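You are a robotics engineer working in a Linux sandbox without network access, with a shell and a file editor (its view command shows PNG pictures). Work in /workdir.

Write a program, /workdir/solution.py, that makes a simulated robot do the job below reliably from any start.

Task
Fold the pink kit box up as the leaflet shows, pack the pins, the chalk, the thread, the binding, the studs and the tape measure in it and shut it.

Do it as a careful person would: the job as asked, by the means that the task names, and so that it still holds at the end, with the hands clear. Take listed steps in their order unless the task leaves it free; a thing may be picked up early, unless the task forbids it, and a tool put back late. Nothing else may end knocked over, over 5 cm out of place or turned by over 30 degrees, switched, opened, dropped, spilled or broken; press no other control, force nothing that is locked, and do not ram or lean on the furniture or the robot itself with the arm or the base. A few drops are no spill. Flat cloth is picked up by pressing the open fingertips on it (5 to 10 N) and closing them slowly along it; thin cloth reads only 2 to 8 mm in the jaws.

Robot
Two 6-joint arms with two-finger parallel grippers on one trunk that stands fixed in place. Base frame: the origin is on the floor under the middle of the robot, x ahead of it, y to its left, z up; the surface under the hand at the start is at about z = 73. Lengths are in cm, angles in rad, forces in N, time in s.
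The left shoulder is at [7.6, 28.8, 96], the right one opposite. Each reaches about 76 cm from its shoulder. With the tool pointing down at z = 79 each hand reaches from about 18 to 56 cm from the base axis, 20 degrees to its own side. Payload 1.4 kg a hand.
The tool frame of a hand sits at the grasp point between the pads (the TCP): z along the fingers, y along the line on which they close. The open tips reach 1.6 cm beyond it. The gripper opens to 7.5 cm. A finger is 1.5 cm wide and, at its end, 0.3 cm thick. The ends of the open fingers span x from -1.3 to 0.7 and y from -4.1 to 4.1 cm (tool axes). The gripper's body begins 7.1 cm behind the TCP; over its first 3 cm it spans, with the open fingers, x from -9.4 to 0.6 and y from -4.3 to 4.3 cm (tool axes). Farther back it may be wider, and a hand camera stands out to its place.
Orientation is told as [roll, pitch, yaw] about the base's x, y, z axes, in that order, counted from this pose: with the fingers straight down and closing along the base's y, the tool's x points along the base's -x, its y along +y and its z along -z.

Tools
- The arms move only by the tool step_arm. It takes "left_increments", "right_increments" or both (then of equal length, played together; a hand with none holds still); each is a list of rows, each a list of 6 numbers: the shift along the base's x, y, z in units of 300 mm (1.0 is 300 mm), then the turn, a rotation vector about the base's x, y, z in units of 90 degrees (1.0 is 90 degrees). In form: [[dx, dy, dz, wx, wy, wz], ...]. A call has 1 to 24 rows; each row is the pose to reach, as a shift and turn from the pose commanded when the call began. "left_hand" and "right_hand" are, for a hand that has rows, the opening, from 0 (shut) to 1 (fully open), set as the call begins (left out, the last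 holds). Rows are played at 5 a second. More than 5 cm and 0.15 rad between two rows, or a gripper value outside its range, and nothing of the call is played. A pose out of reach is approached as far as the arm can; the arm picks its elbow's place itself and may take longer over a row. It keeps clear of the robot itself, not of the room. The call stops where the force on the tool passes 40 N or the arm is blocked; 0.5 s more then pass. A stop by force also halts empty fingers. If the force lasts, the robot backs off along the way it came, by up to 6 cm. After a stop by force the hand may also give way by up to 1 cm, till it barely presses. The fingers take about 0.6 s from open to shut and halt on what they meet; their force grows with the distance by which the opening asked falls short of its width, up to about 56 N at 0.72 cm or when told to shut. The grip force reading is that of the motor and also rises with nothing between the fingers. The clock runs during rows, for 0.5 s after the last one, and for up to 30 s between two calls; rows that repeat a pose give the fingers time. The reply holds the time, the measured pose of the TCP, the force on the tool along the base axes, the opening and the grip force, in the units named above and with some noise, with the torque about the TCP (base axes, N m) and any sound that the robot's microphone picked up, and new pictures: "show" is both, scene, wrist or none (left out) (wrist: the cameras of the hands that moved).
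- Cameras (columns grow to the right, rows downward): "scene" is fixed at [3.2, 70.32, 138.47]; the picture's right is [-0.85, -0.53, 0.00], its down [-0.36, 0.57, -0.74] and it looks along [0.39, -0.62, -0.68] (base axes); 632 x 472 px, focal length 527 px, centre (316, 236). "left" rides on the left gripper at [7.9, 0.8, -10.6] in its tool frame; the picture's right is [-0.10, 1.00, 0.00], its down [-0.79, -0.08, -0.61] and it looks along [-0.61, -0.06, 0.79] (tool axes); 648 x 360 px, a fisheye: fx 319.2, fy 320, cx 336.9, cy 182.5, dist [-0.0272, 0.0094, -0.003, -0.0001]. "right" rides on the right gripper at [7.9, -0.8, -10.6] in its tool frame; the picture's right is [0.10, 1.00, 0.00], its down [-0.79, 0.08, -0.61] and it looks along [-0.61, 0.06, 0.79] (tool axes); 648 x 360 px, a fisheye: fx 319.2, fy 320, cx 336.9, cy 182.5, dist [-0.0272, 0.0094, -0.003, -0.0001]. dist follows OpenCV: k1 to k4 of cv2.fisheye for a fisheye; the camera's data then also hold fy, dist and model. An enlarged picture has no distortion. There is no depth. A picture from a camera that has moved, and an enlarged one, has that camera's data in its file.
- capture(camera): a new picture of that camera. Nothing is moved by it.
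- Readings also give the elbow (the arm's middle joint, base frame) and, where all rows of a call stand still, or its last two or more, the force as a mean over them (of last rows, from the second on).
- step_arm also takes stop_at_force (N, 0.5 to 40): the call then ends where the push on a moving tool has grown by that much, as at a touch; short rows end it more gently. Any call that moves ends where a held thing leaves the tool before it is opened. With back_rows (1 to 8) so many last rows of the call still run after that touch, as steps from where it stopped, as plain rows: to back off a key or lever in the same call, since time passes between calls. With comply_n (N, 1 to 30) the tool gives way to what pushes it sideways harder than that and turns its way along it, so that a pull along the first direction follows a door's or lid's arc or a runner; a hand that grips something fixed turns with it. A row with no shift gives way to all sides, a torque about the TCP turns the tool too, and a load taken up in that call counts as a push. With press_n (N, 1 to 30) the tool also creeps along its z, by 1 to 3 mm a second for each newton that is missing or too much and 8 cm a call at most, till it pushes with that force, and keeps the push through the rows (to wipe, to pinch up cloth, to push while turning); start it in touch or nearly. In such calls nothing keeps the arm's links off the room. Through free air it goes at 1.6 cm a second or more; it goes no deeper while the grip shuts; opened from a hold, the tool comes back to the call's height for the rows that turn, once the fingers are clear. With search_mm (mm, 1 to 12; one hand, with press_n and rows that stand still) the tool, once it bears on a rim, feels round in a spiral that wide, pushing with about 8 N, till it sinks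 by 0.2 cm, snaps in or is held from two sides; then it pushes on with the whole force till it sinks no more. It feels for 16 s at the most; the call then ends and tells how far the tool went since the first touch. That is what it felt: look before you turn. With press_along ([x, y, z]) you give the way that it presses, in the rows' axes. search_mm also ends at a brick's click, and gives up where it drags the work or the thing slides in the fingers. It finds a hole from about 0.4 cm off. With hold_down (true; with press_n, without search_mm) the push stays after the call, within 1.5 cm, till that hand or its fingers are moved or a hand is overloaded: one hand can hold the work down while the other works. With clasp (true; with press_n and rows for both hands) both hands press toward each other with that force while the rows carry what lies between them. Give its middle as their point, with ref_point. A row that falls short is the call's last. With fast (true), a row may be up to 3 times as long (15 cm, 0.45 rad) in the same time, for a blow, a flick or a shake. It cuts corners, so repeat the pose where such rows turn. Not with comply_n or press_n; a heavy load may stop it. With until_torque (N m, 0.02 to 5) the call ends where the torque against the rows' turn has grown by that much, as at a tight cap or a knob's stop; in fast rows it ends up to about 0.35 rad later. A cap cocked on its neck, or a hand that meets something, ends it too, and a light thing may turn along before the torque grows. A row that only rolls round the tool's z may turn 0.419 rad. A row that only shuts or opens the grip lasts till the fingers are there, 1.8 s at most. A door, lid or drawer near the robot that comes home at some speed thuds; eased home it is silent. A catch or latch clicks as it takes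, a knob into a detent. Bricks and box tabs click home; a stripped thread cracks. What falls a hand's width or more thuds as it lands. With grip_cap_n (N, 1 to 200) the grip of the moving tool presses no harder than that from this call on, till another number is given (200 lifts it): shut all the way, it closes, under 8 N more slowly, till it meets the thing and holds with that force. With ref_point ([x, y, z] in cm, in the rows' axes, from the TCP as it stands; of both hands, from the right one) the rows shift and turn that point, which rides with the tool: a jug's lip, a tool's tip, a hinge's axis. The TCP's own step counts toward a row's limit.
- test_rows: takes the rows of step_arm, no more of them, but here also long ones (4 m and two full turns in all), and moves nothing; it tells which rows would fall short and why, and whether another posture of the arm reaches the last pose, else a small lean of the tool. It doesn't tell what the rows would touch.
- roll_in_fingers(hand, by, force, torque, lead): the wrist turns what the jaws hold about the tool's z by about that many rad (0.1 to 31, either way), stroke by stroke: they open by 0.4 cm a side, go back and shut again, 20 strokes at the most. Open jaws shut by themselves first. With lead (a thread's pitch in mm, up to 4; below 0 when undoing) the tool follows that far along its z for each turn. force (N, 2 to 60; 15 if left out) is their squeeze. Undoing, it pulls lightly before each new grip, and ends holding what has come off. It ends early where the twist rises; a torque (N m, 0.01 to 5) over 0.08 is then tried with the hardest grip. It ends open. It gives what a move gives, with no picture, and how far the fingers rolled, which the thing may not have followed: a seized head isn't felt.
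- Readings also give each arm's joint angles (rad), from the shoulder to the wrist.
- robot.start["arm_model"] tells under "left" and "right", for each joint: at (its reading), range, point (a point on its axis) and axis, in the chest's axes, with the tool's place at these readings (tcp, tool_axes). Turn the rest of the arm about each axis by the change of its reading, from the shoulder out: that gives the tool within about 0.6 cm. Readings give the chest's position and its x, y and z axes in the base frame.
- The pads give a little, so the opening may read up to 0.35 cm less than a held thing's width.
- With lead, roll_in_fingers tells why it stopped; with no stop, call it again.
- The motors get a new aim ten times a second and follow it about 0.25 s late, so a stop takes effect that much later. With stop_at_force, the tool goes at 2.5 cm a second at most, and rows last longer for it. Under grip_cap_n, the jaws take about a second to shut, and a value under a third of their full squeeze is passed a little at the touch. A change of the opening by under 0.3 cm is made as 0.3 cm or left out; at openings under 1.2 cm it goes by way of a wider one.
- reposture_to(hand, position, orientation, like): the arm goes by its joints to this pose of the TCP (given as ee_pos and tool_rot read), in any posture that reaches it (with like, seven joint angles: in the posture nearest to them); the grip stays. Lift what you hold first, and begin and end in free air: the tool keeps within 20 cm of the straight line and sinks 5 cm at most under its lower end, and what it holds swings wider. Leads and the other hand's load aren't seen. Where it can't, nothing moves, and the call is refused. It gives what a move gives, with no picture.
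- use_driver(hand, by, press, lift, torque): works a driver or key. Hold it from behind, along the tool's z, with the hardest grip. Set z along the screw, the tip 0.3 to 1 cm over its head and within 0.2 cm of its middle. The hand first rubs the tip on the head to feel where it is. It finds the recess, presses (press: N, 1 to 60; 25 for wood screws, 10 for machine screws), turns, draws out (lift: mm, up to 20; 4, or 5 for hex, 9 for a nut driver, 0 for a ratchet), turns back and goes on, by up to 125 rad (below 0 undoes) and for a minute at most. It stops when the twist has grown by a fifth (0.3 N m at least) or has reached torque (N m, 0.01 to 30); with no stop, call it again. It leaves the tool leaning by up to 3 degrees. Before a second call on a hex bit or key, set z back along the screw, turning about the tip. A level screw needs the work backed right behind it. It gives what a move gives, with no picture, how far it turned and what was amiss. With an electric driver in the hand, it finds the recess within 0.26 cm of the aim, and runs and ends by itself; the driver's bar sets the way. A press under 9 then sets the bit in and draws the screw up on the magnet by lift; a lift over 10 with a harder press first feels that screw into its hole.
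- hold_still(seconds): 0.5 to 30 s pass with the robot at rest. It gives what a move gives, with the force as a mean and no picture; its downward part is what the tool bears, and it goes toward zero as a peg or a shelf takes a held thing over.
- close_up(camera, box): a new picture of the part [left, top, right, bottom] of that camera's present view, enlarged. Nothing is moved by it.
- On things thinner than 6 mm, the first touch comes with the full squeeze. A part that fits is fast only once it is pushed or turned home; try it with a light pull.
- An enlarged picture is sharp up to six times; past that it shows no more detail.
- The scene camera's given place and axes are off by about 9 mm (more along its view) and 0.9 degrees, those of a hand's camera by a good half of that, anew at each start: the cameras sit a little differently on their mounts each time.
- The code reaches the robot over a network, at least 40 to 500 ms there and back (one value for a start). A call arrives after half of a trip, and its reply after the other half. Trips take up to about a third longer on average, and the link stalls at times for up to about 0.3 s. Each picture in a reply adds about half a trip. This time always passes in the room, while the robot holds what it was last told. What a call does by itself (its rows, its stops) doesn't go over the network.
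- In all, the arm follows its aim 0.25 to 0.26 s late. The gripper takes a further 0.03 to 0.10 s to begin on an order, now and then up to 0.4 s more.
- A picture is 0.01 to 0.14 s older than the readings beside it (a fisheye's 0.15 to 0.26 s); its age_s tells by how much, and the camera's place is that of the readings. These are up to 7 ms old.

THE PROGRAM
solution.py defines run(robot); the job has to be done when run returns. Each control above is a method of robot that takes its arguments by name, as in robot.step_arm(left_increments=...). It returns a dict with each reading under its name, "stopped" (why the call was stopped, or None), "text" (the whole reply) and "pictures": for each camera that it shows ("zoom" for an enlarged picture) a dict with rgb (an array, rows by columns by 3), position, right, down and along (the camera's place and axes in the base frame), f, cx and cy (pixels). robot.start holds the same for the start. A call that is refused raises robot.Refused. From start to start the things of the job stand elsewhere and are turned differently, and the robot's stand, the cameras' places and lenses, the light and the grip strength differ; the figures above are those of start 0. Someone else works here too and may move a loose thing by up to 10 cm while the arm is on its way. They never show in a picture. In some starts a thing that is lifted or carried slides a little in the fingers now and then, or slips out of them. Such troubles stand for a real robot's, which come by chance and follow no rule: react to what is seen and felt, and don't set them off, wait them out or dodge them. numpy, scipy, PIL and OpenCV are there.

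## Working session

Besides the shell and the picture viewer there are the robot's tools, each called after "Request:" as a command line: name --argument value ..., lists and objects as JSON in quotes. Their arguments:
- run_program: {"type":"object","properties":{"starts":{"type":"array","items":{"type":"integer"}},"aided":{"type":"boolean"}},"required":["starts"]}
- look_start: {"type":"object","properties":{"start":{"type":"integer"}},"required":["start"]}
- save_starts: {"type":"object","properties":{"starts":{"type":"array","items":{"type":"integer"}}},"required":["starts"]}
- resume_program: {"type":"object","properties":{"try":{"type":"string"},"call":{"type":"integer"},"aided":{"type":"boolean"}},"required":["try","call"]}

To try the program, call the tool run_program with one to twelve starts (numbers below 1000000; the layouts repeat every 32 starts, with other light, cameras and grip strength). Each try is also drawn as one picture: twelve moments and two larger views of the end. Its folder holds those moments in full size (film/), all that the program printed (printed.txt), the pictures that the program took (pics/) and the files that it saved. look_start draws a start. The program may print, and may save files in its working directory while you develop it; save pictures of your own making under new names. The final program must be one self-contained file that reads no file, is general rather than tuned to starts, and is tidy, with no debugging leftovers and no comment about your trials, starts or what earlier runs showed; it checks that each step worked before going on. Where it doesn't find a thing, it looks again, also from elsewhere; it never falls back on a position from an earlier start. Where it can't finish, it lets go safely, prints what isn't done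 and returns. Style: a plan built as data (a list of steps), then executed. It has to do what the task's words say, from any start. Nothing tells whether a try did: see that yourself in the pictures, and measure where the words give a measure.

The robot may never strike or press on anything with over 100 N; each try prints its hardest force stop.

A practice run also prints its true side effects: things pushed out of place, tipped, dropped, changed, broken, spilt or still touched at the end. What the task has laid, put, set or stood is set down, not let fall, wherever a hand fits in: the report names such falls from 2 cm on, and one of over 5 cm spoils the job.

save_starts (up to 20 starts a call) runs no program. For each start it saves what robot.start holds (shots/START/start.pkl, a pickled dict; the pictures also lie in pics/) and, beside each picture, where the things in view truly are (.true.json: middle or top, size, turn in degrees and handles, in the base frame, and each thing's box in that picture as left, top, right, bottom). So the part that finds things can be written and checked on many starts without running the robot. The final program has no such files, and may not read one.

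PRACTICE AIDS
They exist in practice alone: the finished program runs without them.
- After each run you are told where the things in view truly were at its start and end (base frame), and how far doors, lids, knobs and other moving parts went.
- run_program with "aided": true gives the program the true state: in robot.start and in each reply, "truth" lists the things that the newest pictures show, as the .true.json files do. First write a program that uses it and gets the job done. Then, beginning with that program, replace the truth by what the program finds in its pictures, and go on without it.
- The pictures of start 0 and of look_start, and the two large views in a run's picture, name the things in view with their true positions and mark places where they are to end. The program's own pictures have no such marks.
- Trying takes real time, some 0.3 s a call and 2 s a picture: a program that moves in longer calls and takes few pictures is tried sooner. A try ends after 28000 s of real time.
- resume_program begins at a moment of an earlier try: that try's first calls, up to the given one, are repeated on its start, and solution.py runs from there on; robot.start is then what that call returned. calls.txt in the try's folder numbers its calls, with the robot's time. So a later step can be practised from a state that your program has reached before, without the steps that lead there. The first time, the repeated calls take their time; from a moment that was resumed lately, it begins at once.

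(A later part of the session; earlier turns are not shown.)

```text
truly, at the start (base frame, cm): pink kit box middle [45.9, 25.7, 73.1], turned -22.0 degrees; pins middle [39.6, -14.9, 74.8], turned 17.0 degrees; pink kit box inside top [46.0, 25.9, 73.3], turned -22.0 degrees; chalk middle [51.0, -21.5, 74.7], turned 7.0 degrees; thread middle [43.6, -32.4, 74.8], turned 21.0 degrees; binding middle [53.0, -30.3, 74.8], turned 10.0 degrees; studs middle [49.0, -12.8, 74.8], turned 13.0 degrees; tape measure middle [41.8, -23.6, 74.8], turned 13.0 degrees; small work board middle [46.3, -22.6, 73.4], turned 13.0 degrees; pink kit box left front ear middle [29.8, 20.5, 73.1], turned to -0.0 degrees (shut 90.0, open 0.0); pink kit box inner wall middle [40.0, 10.8, 73.1], turned to -0.0 degrees (shut 90.0, open 0.0); pink kit box wall top middle [41.0, 13.3, 73.1], turned to -0.0 degrees (shut 90.0, open 0.0); pink kit box front wall middle [42.0, 15.9, 73.1], turned to -0.0 degrees (shut 90.0, open 0.0); pink kit box left side middle [33.7, 30.5, 73.1], turned to 0.0 degrees (shut 90.0, open 0.0); pink kit box right front ear middle [54.1, 10.9, 73.1], turned to -0.0 degrees (shut 90.0, open 0.0); pink kit box left back ear middle [37.6, 40.3, 73.1], turned to 0.0 degrees (shut 90.0, open 0.0)
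truly, at the end (base frame, cm): pink kit box middle [37.0, 4.0, 73.1], turned 8.0 degrees; pink kit box inside top [37.0, 4.1, 73.3], turned 8.0 degrees; small work board middle [46.3, -22.6, 73.4], turned 13.0 degrees; pink kit box back wall middle [35.8, 12.1, 75.6], turned to 87.5 degrees (shut 90.0, open 0.0); pink kit box lid middle [36.9, 4.7, 77.7], turned to 94.1 degrees (shut 90.0, open 0.0); pink kit box left back ear middle [27.9, 10.6, 75.6], turned to 89.4 degrees (shut 90.0, open 0.0); pink kit box wall top middle [38.1, -3.8, 78.0], turned to 82.9 degrees (shut 90.0, open 0.0); pink kit box right lid wing middle [46.9, 5.9, 75.9], turned to 92.7 degrees (shut 90.0, open 0.0); pink kit box right side middle [47.5, 5.5, 75.6], turned to 89.8 degrees (shut 90.0, open 0.0); pink kit box front wall middle [38.2, -4.1, 75.6], turned to 89.4 degrees (shut 90.0, open 0.0); pink kit box inner wall middle [38.1, -3.4, 75.7], turned to 96.2 degrees (shut 90.0, open 0.0); pink kit box lid flap middle [38.0, -3.0, 75.6], turned to 85.6 degrees (shut 90.0, open 0.0); pink kit box left lid wing middle [26.9, 2.9, 75.9], turned to 91.7 degrees (shut 90.0, open 0.0); pink kit box left side middle [26.4, 2.4, 75.6], turned to 89.6 degrees (shut 90.0, open 0.0)
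truly, parts that move: pink kit box left front ear turns from 90 (shut) to 0 (open) degrees: -0 at the start, -18.1 to 147.5 on the way, 89.6 at the end; pink kit box inner wall turns from 90 (shut) to 0 (open) degrees: -0 at the start, -0 to 127.2 on the way, 96.2 at the end; pink kit box wall top turns from 90 (shut) to 0 (open) degrees: -0 at the start, -0.8 to 84.2 on the way, 82.9 at the end; pink kit box front wall turns from 90 (shut) to 0 (open) degrees: -0 at the start, -0.2 to 90.6 on the way, 89.4 at the end; pink kit box left side turns from 90 (shut) to 0 (open) degrees: 0 at the start, 0 to 144 on the way, 89.6 at the end; pink kit box right front ear turns from 90 (shut) to 0 (open) degrees: -0 at the start, -20.1 to 154.4 on the way, 89.6 at the end; pink kit box left back ear turns from 90 (shut) to 0 (open) degrees: 0 at the start, -18.4 to 146.1 on the way, 89.4 at the end; pink kit box back wall turns from 90 (shut) to 0 (open) degrees: -0 at the start, -2 to 90.5 on the way, 87.5 at the end
The box is folded, packed and shut.
cpu 126

start 121: the program ran to its end; ended at 1434 s after 507 calls; force stops 0; side effects: none; picture: runs/110_start121/film.png
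truly, at the start (base frame, cm): pink kit box middle [48.5, 24.7, 73.1], turned 155.0 degrees; pins middle [53.0, -18.1, 74.8], turned -58.0 degrees; pink kit box inside top [48.5, 24.5, 73.3], turned 155.0 degrees; chalk middle [49.6, -30.8, 74.7], turned -68.0 degrees; thread middle [37.1, -26.6, 74.8], turned -54.0 degrees; binding middle [41.6, -35.1, 74.8], turned -65.0 degrees; studs middle [57.5, -26.6, 74.8], turned -62.0 degrees; tape measure middle [45.1, -22.5, 74.8], turned -62.0 degrees; small work board middle [47.3, -26.6, 73.4], turned -62.0 degrees; pink kit box right lid wing middle [28.8, 10.8, 73.1], turned to 0.0 degrees (shut 90.0, open 0.0); pink kit box lid flap middle [35.8, -2.7, 73.1], turned to 0.0 degrees (shut 90.0, open 0.0); pink kit box lid middle [39.9, 6.0, 73.1], turned to 0.0 degrees (shut 90.0, open 0.0); pink kit box right back ear middle [32.3, 20.6, 73.1], turned to 0.0 degrees (shut 90.0, open 0.0); pink kit box back wall middle [44.1, 15.1, 73.1], turned to -0.0 degrees (shut 90.0, open 0.0); pink kit box left lid wing middle [50.7, 0.6, 73.1], turned to 0.0 degrees (shut 90.0, open 0.0); pink kit box right side middle [36.7, 30.2, 73.1], turned to 0.0 degrees (shut 90.0, open 0.0)
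truly, at the end (base frame, cm): pink kit box middle [52.3, 24.4, 73.2], turned 106.0 degrees; pins middle [53.0, -18.1, 74.8], turned -58.0 degrees; pink kit box inside top [52.1, 24.4, 73.3], turned 106.0 degrees; chalk middle [49.6, -30.8, 74.7], turned -68.0 degrees; thread middle [37.1, -26.6, 74.8], turned -54.0 degrees; binding middle [41.6, -35.1, 74.8], turned -65.0 degrees; studs middle [57.5, -26.6, 74.8], turned -62.0 degrees; tape measure middle [45.1, -22.5, 74.8], turned -62.0 degrees; pink kit box right back ear middle [42.6, 30.0, 75.6], turned to 89.7 degrees (shut 90.0, open 0.0); pink kit box right side middle [49.4, 34.7, 75.6], turned to 89.5 degrees (shut 90.0, open 0.0); small work board middle [47.3, -26.6, 73.4], turned -62.0 degrees; pink kit box back wall middle [42.1, 21.5, 73.2], turned to -0.1 degrees (shut 90.0, open 0.0); pink kit box wall top middle [59.8, 26.6, 78.0], turned to 82.7 degrees (shut 90.0, open 0.0); pink kit box left back ear middle [46.7, 14.5, 75.6], turned to 85.5 degrees (shut 90.0, open 0.0); pink kit box right lid wing middle [28.9, 30.3, 73.2], turned to 0.2 degrees (shut 90.0, open 0.0); pink kit box lid middle [32.4, 18.8, 73.1], turned to 0.1 degrees (shut 90.0, open 0.0)
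truly, parts that move: pink kit box right lid wing turns from 90 (shut) to 0 (open) degrees: 0 at the start, 0 to 0.2 on the way, 0.2 at the end; pink kit box lid flap turns from 90 (shut) to 0 (open) degrees: 0 at the start, 0 to 0.2 on the way, 0.2 at the end; pink kit box lid turns from 90 (shut) to 0 (open) degrees: 0 at the start, -0.3 to 1.3 on the way, 0.1 at the end; pink kit box right back ear turns from 90 (shut) to 0 (open) degrees: 0 at the start, -18.5 to 154.1 on the way, 89.7 at the end; pink kit box back wall turns from 90 (shut) to 0 (open) degrees: -0 at the start, -1.1 to 0.3 on the way, -0.1 at the end; pink kit box left lid wing turns from 90 (shut) to 0 (open) degrees: 0 at the start, 0 to 0.3 on the way, 0.2 at the end; pink kit box right side turns from 90 (shut) to 0 (open) degrees: 0 at the start, 0 to 144 on the way, 89.5 at the end; pink kit box right front ear turns from 90 (shut) to 0 (open) degrees: -0 at the start, -18.2 to 154.7 on the way, 89.6 at the end
While turning in the left back ear: the arm fell short
While turning in the left back ear: the ear is not between the jaws
While turning in the left back ear: the ear is not between the jaws
While turning in the left back ear: the ear is not between the jaws
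While turning in the left back ear: the ear is not between the jaws
While turning in the left back ear: the ear is not between the jaws
Not done: turning in the left back ear, lifting the right wing, folding the right wing, lifting the left wing, folding the left wing, lifting the lid flap, folding the lid flap, turning in the right back ear, turning in the left back ear, fetching the pins, packing the pins, fetching the chalk, packing the chalk, fetching the thread, packing the thread, fetching the binding, packing the binding, fetching the studs, packing the studs, fetching the tape measure, packing the tape measure, raising the back wall, shutting the lid
cpu 126

start 122: the program ran to its end; ended at 1652 s after 687 calls; force stops 0; side effects: none; picture: runs/110_start122/film.png
truly, at the start (base frame, cm): pink kit box middle [38.6, 23.3, 73.1], turned 47.0 degrees; pins middle [39.6, -26.9, 74.8], turned 171.0 degrees; pink kit box inside top [38.5, 23.5, 73.3], turned 47.0 degrees; chalk middle [32.3, -16.0, 74.7], turned 161.0 degrees; thread middle [43.7, -9.4, 74.8], turned 175.0 degrees; binding middle [34.4, -7.2, 74.8], turned 164.0 degrees; studs middle [30.3, -24.7, 74.8], turned 167.0 degrees; tape measure middle [41.5, -18.1, 74.8], turned 167.0 degrees; small work board middle [37.0, -17.1, 73.4], turned 167.0 degrees; pink kit box left side middle [29.7, 13.8, 73.1], turned to 0.0 degrees (shut 90.0, open 0.0); pink kit box left front ear middle [37.5, 6.5, 73.1], turned to -0.0 degrees (shut 90.0, open 0.0); pink kit box left back ear middle [22.0, 21.1, 73.1], turned to 0.0 degrees (shut 90.0, open 0.0); pink kit box front wall middle [46.3, 16.1, 73.1], turned to -0.0 degrees (shut 90.0, open 0.0); pink kit box wall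 top middle [48.3, 14.2, 73.1], turned to -0.0 degrees (shut 90.0, open 0.0); pink kit box inner wall middle [50.3, 12.4, 73.1], turned to -0.0 degrees (shut 90.0, open 0.0); pink kit box back wall middle [30.9, 30.6, 73.1], turned to -0.0 degrees (shut 90.0, open 0.0)
truly, at the end (base frame, cm): pink kit box middle [37.8, 12.0, 73.1], turned 10.0 degrees; pink kit box back wall middle [36.4, 20.1, 75.6], turned to 87.5 degrees (shut 90.0, open 0.0); pink kit box lid middle [37.7, 12.7, 77.6], turned to 94.9 degrees (shut 90.0, open 0.0); pink kit box left back ear middle [28.6, 18.3, 75.6], turned to 89.4 degrees (shut 90.0, open 0.0); small work board middle [37.0, -17.1, 73.4], turned 167.0 degrees; pink kit box right side middle [48.3, 13.8, 75.6], turned to 90.5 degrees (shut 90.0, open 0.0); pink kit box left lid wing middle [27.8, 10.6, 75.8], turned to 92.3 degrees (shut 90.0, open 0.0); pink kit box wall top middle [39.2, 4.2, 78.0], turned to 81.2 degrees (shut 90.0, open 0.0); pink kit box left side middle [27.3, 10.1, 75.6], turned to 89.6 degrees (shut 90.0, open 0.0); pink kit box inner wall middle [39.2, 4.6, 75.7], turned to 97.9 degrees (shut 90.0, open 0.0); pink kit box front wall middle [39.3, 3.9, 75.6], turned to 89.5 degrees (shut 90.0, open 0.0); pink kit box left front ear middle [31.6, 2.9, 75.6], turned to 89.6 degrees (shut 90.0, open 0.0)
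truly, parts that move: pink kit box left side turns from 90 (shut) to 0 (open) degrees: 0 at the start, 0 to 143.1 on the way, 89.6 at the end; pink kit box left front ear turns from 90 (shut) to 0 (open) degrees: -0 at the start, -14.8 to 147.5 on the way, 89.6 at the end; pink kit box left back ear turns from 90 (shut) to 0 (open) degrees: 0 at the start, -15.3 to 147.6 on the way, 89.4 at the end; pink kit box front wall turns from 90 (shut) to 0 (open) degrees: -0 at the start, -0.3 to 90.6 on the way, 89.5 at the end; pink kit box wall top turns from 90 (shut) to 0 (open) degrees: -0 at the start, -0.9 to 82.9 on the way, 81.2 at the end; pink kit box inner wall turns from 90 (shut) to 0 (open) degrees: -0 at the start, -0.2 to 126.5 on the way, 97.9 at the end; pink kit box back wall turns from 90 (shut) to 0 (open) degrees: -0 at the start, -1.1 to 90.5 on the way, 87.5 at the end; pink kit box right side turns from 90 (shut) to 0 (open) degrees: 0 at the start, 0 to 143.7 on the way, 90.5 at the end
While packing the studs: the studs lay elsewhere
The box is folded, packed and shut.
cpu 140

start 123: the program ran to its end; ended at 2001 s after 838 calls; force stops 1, the hardest at 40 N; side effects: none; picture: runs/110_start123/film.png
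truly, at the start (base frame, cm): pink kit box middle [37.6, 18.6, 73.1], turned 8.0 degrees; pins middle [59.8, -19.9, 74.8], turned -94.0 degrees; pink kit box inside top [37.6, 18.8, 73.3], turned 8.0 degrees; chalk middle [49.5, -28.1, 74.7], turned -104.0 degrees; thread middle [41.9, -17.4, 74.8], turned -90.0 degrees; binding middle [40.6, -26.9, 74.8], turned -101.0 degrees; studs middle [58.4, -29.4, 74.8], turned -98.0 degrees; tape measure middle [50.8, -18.8, 74.8], turned -98.0 degrees; pink kit box left front ear middle [26.1, 6.2, 73.1], turned to -0.0 degrees (shut 90.0, open 0.0); pink kit box wall top middle [39.4, 5.4, 73.1], turned to -0.0 degrees (shut 90.0, open 0.0); pink kit box inner wall middle [39.7, 2.7, 73.1], turned to -0.0 degrees (shut 90.0, open 0.0); pink kit box front wall middle [39.0, 8.1, 73.1], turned to -0.0 degrees (shut 90.0, open 0.0); pink kit box left side middle [24.7, 16.9, 73.1], turned to 0.0 degrees (shut 90.0, open 0.0); small work board middle [50.2, -23.4, 73.4], turned -98.0 degrees; pink kit box left back ear middle [23.3, 27.3, 73.1], turned to 0.0 degrees (shut 90.0, open 0.0); pink kit box right front ear middle [52.0, 9.7, 73.1], turned to -0.0 degrees (shut 90.0, open 0.0)
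truly, at the end (base frame, cm): small work board middle [50.2, -23.4, 73.4], turned -98.0 degrees; pink kit box back wall middle [32.8, 9.8, 75.6], turned to 87.4 degrees (shut 90.0, open 0.0); pink kit box wall top middle [31.1, -6.2, 78.0], turned to 81.2 degrees (shut 90.0, open 0.0); pink kit box left back ear middle [24.9, 10.2, 75.5], turned to 89.4 degrees (shut 90.0, open 0.0); pink kit box front wall middle [31.1, -6.5, 75.6], turned to 89.5 degrees (shut 90.0, open 0.0); pink kit box inner wall middle [31.1, -5.8, 75.7], turned to 97.9 degrees (shut 90.0, open 0.0); pink kit box lid flap middle [31.2, -5.4, 75.7], turned to 86.0 degrees (shut 90.0, open 0.0); pink kit box lid middle [32.0, 2.3, 77.8], turned to 93.7 degrees (shut 90.0, open 0.0); pink kit box right lid wing middle [42.0, 1.0, 75.9], turned to 93.0 degrees (shut 90.0, open 0.0); pink kit box right side middle [42.5, 0.5, 75.6], turned to 90.0 degrees (shut 90.0, open 0.0)
truly, parts that move: pink kit box left front ear turns from 90 (shut) to 0 (open) degrees: -0 at the start, -18.5 to 147.5 on the way, 89.6 at the end; pink kit box wall top turns from 90 (shut) to 0 (open) degrees: -0 at the start, -0.4 to 82.5 on the way, 81.2 at the end; pink kit box inner wall turns from 90 (shut) to 0 (open) degrees: -0 at the start, -0.2 to 126.4 on the way, 97.9 at the end; pink kit box front wall turns from 90 (shut) to 0 (open) degrees: -0 at the start, -0.3 to 90.6 on the way, 89.5 at the end; pink kit box left side turns from 90 (shut) to 0 (open) degrees: 0 at the start, 0 to 144.2 on the way, 90 at the end; pink kit box left back ear turns from 90 (shut) to 0 (open) degrees: 0 at the start, -18.9 to 146.9 on the way, 89.4 at the end; pink kit box right front ear turns from 90 (shut) to 0 (open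) degrees: -0 at the start, -18.3 to 154.6 on the way, 89.6 at the end; pink kit box back wall turns from 90 (shut) to 0 (open) degrees: -0 at the start, -1.2 to 90.5 on the way, 87.4 at the end
While lifting the left side: stopped in row 6 (left hand): the force on the tool passed its limit at 40 N (the readings are from after the stop); the commanded pose is now the measured one
While turning in the right back ear: the arm fell short
While folding the lid flap: the flap is not between the jaws
The box is folded, packed and shut.
cpu 163

start 124: the program ran to its end; ended at 1858 s after 725 calls; force stops 1, the hardest at 40 N; side effects: none; picture: runs/110_start124/film.png
truly, at the start (base frame, cm): pink kit box middle [32.7, 8.0, 73.1], turned -87.0 degrees; pins middle [40.3, -15.1, 74.8], turned -32.0 degrees; pink kit box inside top [32.9, 8.1, 73.3], turned -87.0 degrees; chalk middle [42.8, -28.0, 74.7], turned -42.0 degrees; thread middle [29.7, -29.7, 74.8], turned -28.0 degrees; binding middle [37.5, -35.3, 74.8], turned -39.0 degrees; studs middle [48.1, -20.7, 74.8], turned -36.0 degrees; tape measure middle [35.2, -22.5, 74.8], turned -36.0 degrees; pink kit box right front ear middle [22.8, -5.6, 73.1], turned to -0.0 degrees (shut 90.0, open 0.0); pink kit box right side middle [33.5, -5.0, 73.1], turned to 0.0 degrees (shut 90.0, open 0.0); pink kit box front wall middle [22.2, 7.4, 73.1], turned to -0.0 degrees (shut 90.0, open 0.0); pink kit box wall top middle [19.4, 7.3, 73.1], turned to -0.0 degrees (shut 90.0, open 0.0); pink kit box inner wall middle [16.7, 7.1, 73.1], turned to -0.0 degrees (shut 90.0, open 0.0); pink kit box right back ear middle [44.0, -4.4, 73.1], turned to 0.0 degrees (shut 90.0, open 0.0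); pink kit box back wall middle [43.3, 8.7, 73.1], turned to -0.0 degrees (shut 90.0, open 0.0); small work board middle [38.9, -25.2, 73.4], turned -36.0 degrees
truly, at the end (base frame, cm): pink kit box middle [41.4, 7.5, 73.1], turned 5.0 degrees; pink kit box inside top [41.4, 7.7, 73.3], turned 5.0 degrees; small work board middle [38.9, -25.2, 73.4], turned -36.0 degrees; pink kit box back wall middle [40.7, 15.8, 75.6], turned to 87.5 degrees (shut 90.0, open 0.0); pink kit box left back ear middle [32.8, 14.7, 75.5], turned to 89.4 degrees (shut 90.0, open 0.0); pink kit box lid middle [41.3, 8.3, 77.8], turned to 94.0 degrees (shut 90.0, open 0.0); pink kit box left lid wing middle [31.2, 7.2, 75.9], turned to 92.2 degrees (shut 90.0, open 0.0); pink kit box right side middle [52.0, 8.4, 75.6], turned to 89.5 degrees (shut 90.0, open 0.0); pink kit box left side middle [30.8, 6.7, 75.6], turned to 90.1 degrees (shut 90.0, open 0.0); pink kit box wall top middle [42.0, -0.3, 78.0], turned to 82.2 degrees (shut 90.0, open 0.0); pink kit box front wall middle [42.0, -0.6, 75.6], turned to 89.5 degrees (shut 90.0, open 0.0); pink kit box lid flap middle [42.0, 0.6, 75.6], turned to 85.7 degrees (shut 90.0, open 0.0); pink kit box inner wall middle [42.0, 0.1, 75.7], turned to 96.9 degrees (shut 90.0, open 0.0)
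truly, parts that move: pink kit box right front ear turns from 90 (shut) to 0 (open) degrees: -0 at the start, -19.8 to 154.4 on the way, 89.6 at the end; pink kit box right side turns from 90 (shut) to 0 (open) degrees: 0 at the start, 0 to 144.7 on the way, 89.5 at the end; pink kit box front wall turns from 90 (shut) to 0 (open) degrees: -0 at the start, -0.2 to 90.6 on the way, 89.5 at the end; pink kit box wall top turns from 90 (shut) to 0 (open) degrees: -0 at the start, -1.7 to 83.5 on the way, 82.2 at the end; pink kit box inner wall turns from 90 (shut) to 0 (open) degrees: -0 at the start, -0 to 126.2 on the way, 96.9 at the end; pink kit box right back ear turns from 90 (shut) to 0 (open) degrees: 0 at the start, -20.2 to 154.6 on the way, 89.5 at the end; pink kit box back wall turns from 90 (shut) to 0 (open) degrees: -0 at the start, -1.5 to 90.5 on the way, 87.5 at the end; pink kit box left back ear turns from 90 (shut) to 0 (open) degrees: 0 at the start, -16.1 to 147.8 on the way, 89.4 at the end
While lifting the right side: stopped in row 1 (left hand): the force on the tool passed its limit at 40 N (the readings are from after the stop); the commanded pose is now the measured one
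The box is folded, packed and shut.
cpu 129

start 125: the program ran to its end; ended at 1601 s after 645 calls; force stops 0; side effects: none; picture: runs/110_start125/film.png
truly, at the start (base frame, cm): pink kit box middle [31.6, 20.5, 73.1], turned -62.0 degrees; pins middle [53.9, -11.5, 74.8], turned -88.0 degrees; pink kit box inside top [31.7, 20.6, 73.3], turned -62.0 degrees; chalk middle [44.6, -20.8, 74.7], turned -98.0 degrees; thread middle [36.0, -10.9, 74.8], turned -84.0 degrees; binding middle [35.6, -20.5, 74.8], turned -95.0 degrees; studs middle [53.6, -21.1, 74.8], turned -92.0 degrees; tape measure middle [44.9, -11.4, 74.8], turned -92.0 degrees; pink kit box right side middle [37.6, 9.0, 73.1], turned to 0.0 degrees (shut 90.0, open 0.0); pink kit box right front ear middle [28.1, 4.0, 73.1], turned to -0.0 degrees (shut 90.0, open 0.0); pink kit box front wall middle [22.2, 15.6, 73.1], turned to -0.0 degrees (shut 90.0, open 0.0); pink kit box wall top middle [19.8, 14.3, 73.1], turned to -0.0 degrees (shut 90.0, open 0.0); pink kit box inner wall middle [17.4, 13.1, 73.1], turned to -0.0 degrees (shut 90.0, open 0.0); pink kit box right back ear middle [46.9, 13.9, 73.1], turned to 0.0 degrees (shut 90.0, open 0.0); pink kit box back wall middle [40.9, 25.5, 73.1], turned to -0.0 degrees (shut 90.0, open 0.0); pink kit box left side middle [25.5, 32.1, 73.1], turned to 0.0 degrees (shut 90.0, open 0.0)
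truly, at the end (base frame, cm): pink kit box middle [34.8, 9.9, 73.1], turned 6.0 degrees; pink kit box inside top [34.8, 10.0, 73.3], turned 6.0 degrees; pink kit box back wall middle [34.0, 18.1, 75.6], turned to 87.5 degrees (shut 90.0, open 0.0); pink kit box lid middle [34.8, 10.6, 77.7], turned to 94.4 degrees (shut 90.0, open 0.0); pink kit box right lid wing middle [44.9, 11.4, 75.8], turned to 92.2 degrees (shut 90.0, open 0.0); pink kit box left back ear middle [26.1, 16.9, 75.6], turned to 89.4 degrees (shut 90.0, open 0.0); pink kit box right side middle [45.4, 11.0, 75.6], turned to 89.5 degrees (shut 90.0, open 0.0); small work board middle [44.8, -16.0, 73.4], turned -92.0 degrees; pink kit box left lid wing middle [24.7, 9.3, 75.8], turned to 92.1 degrees (shut 90.0, open 0.0); pink kit box wall top middle [35.6, 2.1, 78.0], turned to 82.6 degrees (shut 90.0, open 0.0); pink kit box left side middle [24.2, 8.8, 75.6], turned to 89.6 degrees (shut 90.0, open 0.0); pink kit box inner wall middle [35.6, 2.4, 75.7], turned to 96.5 degrees (shut 90.0, open 0.0); pink kit box front wall middle [35.7, 1.7, 75.6], turned to 89.4 degrees (shut 90.0, open 0.0)
truly, parts that move: pink kit box right side turns from 90 (shut) to 0 (open) degrees: 0 at the start, 0 to 145.4 on the way, 89.5 at the end; pink kit box right front ear turns from 90 (shut) to 0 (open) degrees: -0 at the start, -21.8 to 154.6 on the way, 89.6 at the end; pink kit box front wall turns from 90 (shut) to 0 (open) degrees: -0 at the start, -0.2 to 90.6 on the way, 89.4 at the end; pink kit box wall top turns from 90 (shut) to 0 (open) degrees: -0 at the start, -0 to 83.9 on the way, 82.6 at the end; pink kit box inner wall turns from 90 (shut) to 0 (open) degrees: -0 at the start, -0 to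 125.6 on the way, 96.5 at the end; pink kit box right back ear turns from 90 (shut) to 0 (open) degrees: 0 at the start, -22.2 to 147.3 on the way, 89.4 at the end; pink kit box back wall turns from 90 (shut) to 0 (open) degrees: -0 at the start, -1.5 to 90.5 on the way, 87.5 at the end; pink kit box left side turns from 90 (shut) to 0 (open) degrees: 0 at the start, 0 to 143.9 on the way, 89.6 at the end
The box is folded, packed and shut.
cpu 130

start 126: the program ran to its end; ended at 1733 s after 663 calls; force stops 0; side effects: none; picture: runs/110_start126/film.png
truly, at the start (base frame, cm): pink kit box middle [33.2, 21.5, 73.1], turned -18.0 degrees; pins middle [38.9, -26.4, 74.8], turned 120.0 degrees; pink kit box inside top [33.2, 21.6, 73.3], turned -18.0 degrees; chalk middle [42.7, -13.8, 74.7], turned 110.0 degrees; thread middle [55.0, -18.4, 74.8], turned 124.0 degrees; binding middle [50.7, -9.8, 74.8], turned 113.0 degrees; studs middle [34.6, -17.8, 74.8], turned 116.0 degrees; tape measure middle [46.8, -22.2, 74.8], turned 116.0 degrees; small work board middle [44.8, -18.1, 73.4], turned 116.0 degrees; pink kit box inner wall middle [28.2, 6.2, 73.1], turned to -0.0 degrees (shut 90.0, open 0.0); pink kit box wall top middle [29.0, 8.8, 73.1], turned to -0.0 degrees (shut 90.0, open 0.0); pink kit box front wall middle [29.9, 11.4, 73.1], turned to -0.0 degrees (shut 90.0, open 0.0); pink kit box left front ear middle [17.4, 15.3, 73.1], turned to -0.0 degrees (shut 90.0, open 0.0); pink kit box right front ear middle [42.2, 7.2, 73.1], turned to -0.0 degrees (shut 90.0, open 0.0); pink kit box left side middle [20.7, 25.5, 73.1], turned to 0.0 degrees (shut 90.0, open 0.0); pink kit box right side middle [45.6, 17.4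, 73.1], turned to 0.0 degrees (shut 90.0, open 0.0)
truly, at the end (base frame, cm): pink kit box middle [38.9, 10.5, 73.1], turned 14.0 degrees; pink kit box back wall middle [36.9, 18.6, 75.6], turned to 87.5 degrees (shut 90.0, open 0.0); pink kit box lid middle [38.7, 11.2, 77.7], turned to 94.3 degrees (shut 90.0, open 0.0); small work board middle [44.8, -18.1, 73.4], turned 116.0 degrees; pink kit box left back ear middle [29.3, 16.3, 75.6], turned to 89.4 degrees (shut 90.0, open 0.0); pink kit box right lid wing middle [48.6, 13.4, 75.8], turned to 92.2 degrees (shut 90.0, open 0.0); pink kit box right side middle [49.2, 13.0, 75.6], turned to 89.5 degrees (shut 90.0, open 0.0); pink kit box left lid wing middle [28.9, 8.6, 75.8], turned to 91.9 degrees (shut 90.0, open 0.0); pink kit box wall top middle [40.7, 2.9, 78.0], turned to 83.2 degrees (shut 90.0, open 0.0); pink kit box left side middle [28.5, 8.0, 75.6], turned to 89.5 degrees (shut 90.0, open 0.0); pink kit box inner wall middle [40.6, 3.3, 75.7], turned to 95.9 degrees (shut 90.0, open 0.0); pink kit box front wall middle [40.8, 2.6, 75.6], turned to 89.4 degrees (shut 90.0, open 0.0); pink kit box left front ear middle [33.2, 1.1, 75.6], turned to 89.6 degrees (shut 90.0, open 0.0)
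truly, parts that move: pink kit box inner wall turns from 90 (shut) to 0 (open) degrees: -0 at the start, -0 to 127.1 on the way, 95.9 at the end; pink kit box wall top turns from 90 (shut) to 0 (open) degrees: -0 at the start, -0.6 to 84.7 on the way, 83.2 at the end; pink kit box front wall turns from 90 (shut) to 0 (open) degrees: -0 at the start, -0.2 to 90.7 on the way, 89.4 at the end; pink kit box left front ear turns from 90 (shut) to 0 (open) degrees: -0 at the start, -19 to 147.8 on the way, 89.6 at the end; pink kit box right front ear turns from 90 (shut) to 0 (open) degrees: -0 at the start, -20 to 154.2 on the way, 89.6 at the end; pink kit box left side turns from 90 (shut) to 0 (open) degrees: 0 at the start, 0 to 144.3 on the way, 89.5 at the end; pink kit box right side turns from 90 (shut) to 0 (open) degrees: 0 at the start, 0 to 144.7 on the way, 89.5 at the end; pink kit box back wall turns from 90 (shut) to 0 (open) degrees: -0 at the start, -1.7 to 90.5 on the way, 87.5 at the end
The box is folded, packed and shut.
cpu 135

start 127: the program ran to its end; ended at 1511 s after 656 calls; force stops 0; side effects: none; picture: runs/110_start127/film.png
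truly, at the start (base frame, cm): pink kit box middle [34.6, 14.7, 73.1], turned -63.0 degrees; pins middle [32.1, -23.9, 74.8], turned 107.0 degrees; pink kit box inside top [34.7, 14.7, 73.3], turned -63.0 degrees; chalk middle [38.7, -12.5, 74.7], turned 97.0 degrees; thread middle [49.7, -19.8, 74.8], turned 111.0 degrees; binding middle [47.5, -10.4, 74.8], turned 100.0 degrees; studs middle [30.0, -14.5, 74.8], turned 103.0 degrees; tape measure middle [40.9, -21.6, 74.8], turned 103.0 degrees; small work board middle [39.8, -17.1, 73.4], turned 103.0 degrees; pink kit box front wall middle [25.1, 9.9, 73.1], turned to -0.0 degrees (shut 90.0, open 0.0); pink kit box wall top middle [22.7, 8.7, 73.1], turned to -0.0 degrees (shut 90.0, open 0.0); pink kit box inner wall middle [20.3, 7.5, 73.1], turned to -0.0 degrees (shut 90.0, open 0.0); pink kit box right front ear middle [30.8, -1.8, 73.1], turned to -0.0 degrees (shut 90.0, open 0.0); pink kit box right side middle [40.4, 3.0, 73.1], turned to 0.0 degrees (shut 90.0, open 0.0); pink kit box left front ear middle [19.1, 21.5, 73.1], turned to -0.0 degrees (shut 90.0, open 0.0); pink kit box left side middle [28.7, 26.3, 73.1], turned to 0.0 degrees (shut 90.0, open 0.0)
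truly, at the end (base frame, cm): pink kit box middle [36.7, 8.8, 73.1], turned 7.0 degrees; pink kit box back wall middle [35.7, 17.0, 75.6], turned to 87.5 degrees (shut 90.0, open 0.0); small work board middle [39.8, -17.1, 73.4], turned 103.0 degrees; pink kit box lid middle [36.6, 9.5, 77.7], turned to 94.1 degrees (shut 90.0, open 0.0); pink kit box left back ear middle [27.9, 15.7, 75.6], turned to 89.4 degrees (shut 90.0, open 0.0); pink kit box right side middle [47.3, 10.1, 75.6], turned to 89.5 degrees (shut 90.0, open 0.0); pink kit box left lid wing middle [26.6, 8.0, 75.9], turned to 92.3 degrees (shut 90.0, open 0.0); pink kit box wall top middle [37.7, 1.0, 78.0], turned to 82.7 degrees (shut 90.0, open 0.0); pink kit box left side middle [26.1, 7.5, 75.6], turned to 89.6 degrees (shut 90.0, open 0.0); pink kit box inner wall middle [37.6, 1.4, 75.7], turned to 96.4 degrees (shut 90.0, open 0.0); pink kit box front wall middle [37.7, 0.7, 75.6], turned to 89.4 degrees (shut 90.0, open 0.0)
truly, parts that move: pink kit box front wall turns from 90 (shut) to 0 (open) degrees: -0 at the start, -0.2 to 90.6 on the way, 89.4 at the end; pink kit box wall top turns from 90 (shut) to 0 (open) degrees: -0 at the start, -0.8 to 83.8 on the way, 82.7 at the end; pink kit box inner wall turns from 90 (shut) to 0 (open) degrees: -0 at the start, -0 to 125.8 on the way, 96.4 at the end; pink kit box right front ear turns from 90 (shut) to 0 (open) degrees: -0 at the start, -17.9 to 154.1 on the way, 89.6 at the end; pink kit box right side turns from 90 (shut) to 0 (open) degrees: 0 at the start, 0 to 144 on the way, 89.5 at the end; pink kit box left front ear turns from 90 (shut) to 0 (open) degrees: -0 at the start, -18.6 to 147.8 on the way, 89.6 at the end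; pink kit box left side turns from 90 (shut) to 0 (open) degrees: 0 at the start, 0 to 144.2 on the way, 89.6 at the end; pink kit box left back ear turns from 90 (shut) to 0 (open) degrees: 0 at the start, -18.9 to 147.6 on the way, 89.4 at the end
The box is folded, packed and shut.
cpu 126

start 128: the program ran to its end; ended at 2079 s after 861 calls; force stops 2, the hardest at 40 N; side effects: none; picture: runs/110_start128/film.png
truly, at the start (base frame, cm): pink kit box middle [34.5, 25.1, 73.1], turned -103.0 degrees; pins middle [51.9, -34.0, 74.8], turned -156.0 degrees; pink kit box inside top [34.7, 25.1, 73.3], turned -103.0 degrees; chalk middle [39.8, -28.7, 74.7], turned -166.0 degrees; thread middle [45.9, -17.0, 74.8], turned -152.0 degrees; binding middle [36.8, -20.2, 74.8], turned -163.0 degrees; studs middle [42.9, -37.2, 74.8], turned -160.0 degrees; tape measure middle [48.7, -25.6, 74.8], turned -160.0 degrees; pink kit box right side middle [31.7, 12.4, 73.1], turned to 0.0 degrees (shut 90.0, open 0.0); pink kit box right front ear middle [21.2, 14.7, 73.1], turned to -0.0 degrees (shut 90.0, open 0.0); small work board middle [44.4, -27.1, 73.4], turned -160.0 degrees; pink kit box right back ear middle [42.0, 10.1, 73.1], turned to 0.0 degrees (shut 90.0, open 0.0); pink kit box front wall middle [24.2, 27.4, 73.1], turned to -0.0 degrees (shut 90.0, open 0.0); pink kit box wall top middle [21.5, 28.0, 73.1], turned to -0.0 degrees (shut 90.0, open 0.0); pink kit box inner wall middle [18.9, 28.6, 73.1], turned to -0.0 degrees (shut 90.0, open 0.0); pink kit box back wall middle [44.9, 22.9, 73.1], turned to -0.0 degrees (shut 90.0, open 0.0)
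truly, at the end (base frame, cm): pink kit box middle [32.7, 6.6, 73.1], turned -1.0 degrees; small work board middle [44.4, -27.1, 73.4], turned -160.0 degrees; pink kit box back wall middle [32.7, 14.9, 75.6], turned to 87.4 degrees (shut 90.0, open 0.0); pink kit box lid middle [32.7, 7.3, 77.9], turned to 93.0 degrees (shut 90.0, open 0.0); pink kit box right lid wing middle [42.8, 6.9, 76.0], turned to 93.0 degrees (shut 90.0, open 0.0); pink kit box left back ear middle [24.8, 14.5, 75.6], turned to 89.6 degrees (shut 90.0, open 0.0); pink kit box right side middle [43.3, 6.5, 75.6], turned to 89.5 degrees (shut 90.0, open 0.0); pink kit box wall top middle [32.6, -1.2, 78.0], turned to 78.6 degrees (shut 90.0, open 0.0); pink kit box left lid wing middle [22.5, 7.1, 76.0], turned to 91.7 degrees (shut 90.0, open 0.0); pink kit box front wall middle [32.6, -1.6, 75.6], turned to 89.5 degrees (shut 90.0, open 0.0); pink kit box left side middle [22.0, 6.7, 75.6], turned to 89.3 degrees (shut 90.0, open 0.0); pink kit box inner wall middle [32.6, -0.9, 75.7], turned to 100.4 degrees (shut 90.0, open 0.0); pink kit box lid flap middle [32.6, -0.4, 75.9], turned to 86.7 degrees (shut 90.0, open 0.0)
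truly, parts that move: pink kit box right side turns from 90 (shut) to 0 (open) degrees: 0 at the start, 0 to 143.8 on the way, 89.5 at the end; pink kit box right front ear turns from 90 (shut) to 0 (open) degrees: -0 at the start, -17.6 to 154.3 on the way, 89.6 at the end; pink kit box right back ear turns from 90 (shut) to 0 (open) degrees: 0 at the start, -17.9 to 154.2 on the way, 89.4 at the end; pink kit box front wall turns from 90 (shut) to 0 (open) degrees: -0 at the start, -0.8 to 90.6 on the way, 89.5 at the end; pink kit box wall top turns from 90 (shut) to 0 (open) degrees: -0 at the start, -0.7 to 80 on the way, 78.6 at the end; pink kit box inner wall turns from 90 (shut) to 0 (open) degrees: -0 at the start, -0 to 130.7 on the way, 100.4 at the end; pink kit box back wall turns from 90 (shut) to 0 (open) degrees: -0 at the start, -2.2 to 90.5 on the way, 87.4 at the end; pink kit box left back ear turns from 90 (shut) to 0 (open) degrees: 0 at the start, -20.9 to 147.7 on the way, 89.6 at the end
While folding the right wing: the flap lies too flat
While lifting the lid flap: stopped in row 2 (left hand): the force on the tool passed its limit at 40 N (the readings are from after the stop); the commanded pose is now the measured one
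While folding the lid flap: the flap is not between the jaws
The box is folded, packed and shut.
cpu 139
```

```bash
cd /workdir; ./det 110_121 760 1440 | cut -c1-170 | head -70; grep -n "class Ear" -A62 src/h_steps.py
```

```text
769 see l 0.90 !f4/11 (40,20,177) e[-0.3 -0. -0.8]
787 see ls 0.96 (51,24,105) e[-0.3 -0.2 -0.3] rs=91/90
790 == 10 turning in the left back ear (1, 148) 1.9
804 see r 0.94 (51,24,105) e[-0.3 -0.2 -0.3]
815 see l 0.76 (52,24,105) e[-0.3 -0.3 -0.3]
854 STOP None ['right hand out of reach, approached as far as the arm can: row 5 (row 5: the arm would meet the other arm; short by 1.0 cm and 0.0 rad)']
While turning in the left back ear: the arm fell short
856 STOP None ['left hand out of reach, approached as far as the arm can: row 1 (row 1: the arm would meet the other arm; short by 0.4 cm and 0.017 rad)']
920 see llrrs 0.89 !lbe2/49 (51,24,105) e[-0.3 -0.2 -0.3] lbe=-7/86
928 == 10 turning in the left back ear (1, 148) 1.9
936 see r 1.00 (51,24,105) e[-0.3 -0.1 -0.3] lbe=-7/86
948 see l 0.82 !lbe6/13 (52,24,105) e[-0.3 -0.2 -0.4] lbe=-3/86
While turning in the left back ear: the ear is not between the jaws
1021 see llrrs 0.89 !lbe3/52 (52,24,105) e[-0.3 -0.1 -0.2] lbe=-3/86
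1029 == 10 turning in the left back ear (1, 148) 1.9
1037 see r 0.96 (52,24,105) e[-0.3 -0.1 -0.2] lbe=-3/86
1048 see l 0.87 (52,24,105) e[-0.3 -0.2 -0.2] lbe=-2/86
While turning in the left back ear: the ear is not between the jaws
1121 see llrrs 0.89 !lbe3/51 (52,24,105) e[-0.4 -0.2 -1.1] lbe=-1/86
1128 == 10 turning in the left back ear (1, 148) 1.9
1137 see r 1.00 (52,24,105) e[-0.4 -0.2 -1.1] lbe=-1/86
1149 see l 0.88 (52,24,105) e[-0.3 -0.2 -0.1] lbe=-1/86
While turning in the left back ear: the ear is not between the jaws
1222 see llrrs 0.90 !lbe3/50 (52,24,105) e[-0.3 -0.1 -0.9] lbe=-1/86
1230 == 10 turning in the left back ear (1, 148) 1.9
1238 see r 0.98 (52,24,105) e[-0.3 -0.1 -0.9] lbe=-1/86
1250 see l 0.87 (52,24,105) e[-0.3 -0.2 -0.9] lbe=-0/86
While turning in the left back ear: the ear is not between the jaws
1326 see llrrs 0.92 !lbe16/48 (52,24,105) e[-0.4 -0.1 -0.8] lbe=0/86
1334 == 10 turning in the left back ear (1, 148) 1.9
1343 see r 0.99 (52,24,105) e[-0.4 -0. -0.8] lbe=0/86
1355 see l 0.88 (52,24,105) e[-0.3 -0.1 -0.8] lbe=1/86
While turning in the left back ear: the ear is not between the jaws
1434 see llrrs 0.89 !lbe10/62 (52,24,105) e[-0.4 -0.1 -0.6] lbe=1/86
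Not done: turning in the left back ear, lifting the right wing, folding the right wing, lifting the left wing, folding the left wing, lifting the lid flap, folding the li
cpu 126
129:class Ear:
130-    """Take an ear from above and swing it in about its upright crease, while the other hand holds the box down."""
131-    crease: str
132-    hold: tuple
133-    press: float
134-    tries = 6
135-    ENOUGH = 78
136-
137-    def __str__(self):
138-        return f'turning in the {self.crease}'
139-
140-    @property
141-    def outcome(self):
142-        return {self.crease: 88}
143-
144-    def done(self, rig):
145-        return rig.belief.angles[self.crease] >= self.ENOUGH - rig.lenience(self)
146-
147-    def at(self, angles, angle, facing):
148-        """With the camera toward the ear's free end (facing 1), the fingers' slope needs more room from the crease."""
149-        panel = BLANK[self.crease]
150-        up, out = X * np.sign(panel.hinge[0]), np.array((*panel.outward, 0))
151-        radius = panel.length - (1.3 if facing > 0 else 1.6)
152-        place = up * (HALF_LENGTH + 2.44 + TIP) + out * (abs(panel.hinge[1]) + radius)
153-        return Aim(pose(place, axes_of(-up, facing * out))).within(fold({**angles, self.crease: angle})[PANELS.index(self.crease)])
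154-
155-    def ways(self, rig, angles):
156-        ways = []
157-        for facing, to, drawback in ((-1, 155, 0), (1, 148, 0.3)):
158-            aims = [self.at(angles, angle, facing) for angle in np.linspace(angles[self.crease], to, 4)]
159-            ways.append(Way((facing, to), [aims[0].backed(5), *aims, aims[2].backed(6)], drawback=drawback, hold=flat_points(*self.hold)))
160-        return ways
161-
162-    def perform(self, rig, way):
163-        facing, to = way.choice
164-        rig.hold_down(way, self.press)
165-        rig.approach('left', way.left[0], 3, way)
166-        rig.rehearse(way)
167-        angles, rest = rig.belief.angles, 0.58 * to
168-
169-        def swing(start, end):
170-            rig.follow('left', [self.at(angles, angle, facing) for angle in np.linspace(start, end, int(abs(end - start) / 6) + 2)])
171-
172-        start = self.at(angles, angles[self.crease], facing)
173-        rig.follow('left', [start.backed(3)], pace=1.5, free=True)
174-        rig.follow('left', [start], pace=1)
175-        rig.grip('left', 0, cap=25, rest=5)
176-        if not 0.05 < rig.width('left') < 0.7:
177-            raise Trouble('the ear is not between the jaws')
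178-        swing(angles[self.crease], to)
179-        rig.wait(15)
180-        swing(to, rest)
181-        rig.grip('left', 2.3)
182-        rig.follow('left', [self.at(angles, rest, facing).backed(6)], pace=2, rest=2)
183-        rig.lift_holder(way)
184-        rig.belief.expect({self.crease: rest}, 8)
185-        rig.look('left', 'right', doubts=[{self.crease: angles[self.crease]}, {self.crease: rest - 25}])
186-
187-
188-FLOOR_POINTS = flat_points((0, 2), (4, 2), (-4, 2), (0, 4.5), (4, 4.5), (-4, 4.5))
189-
190-
191-def roll_of(angles):
```

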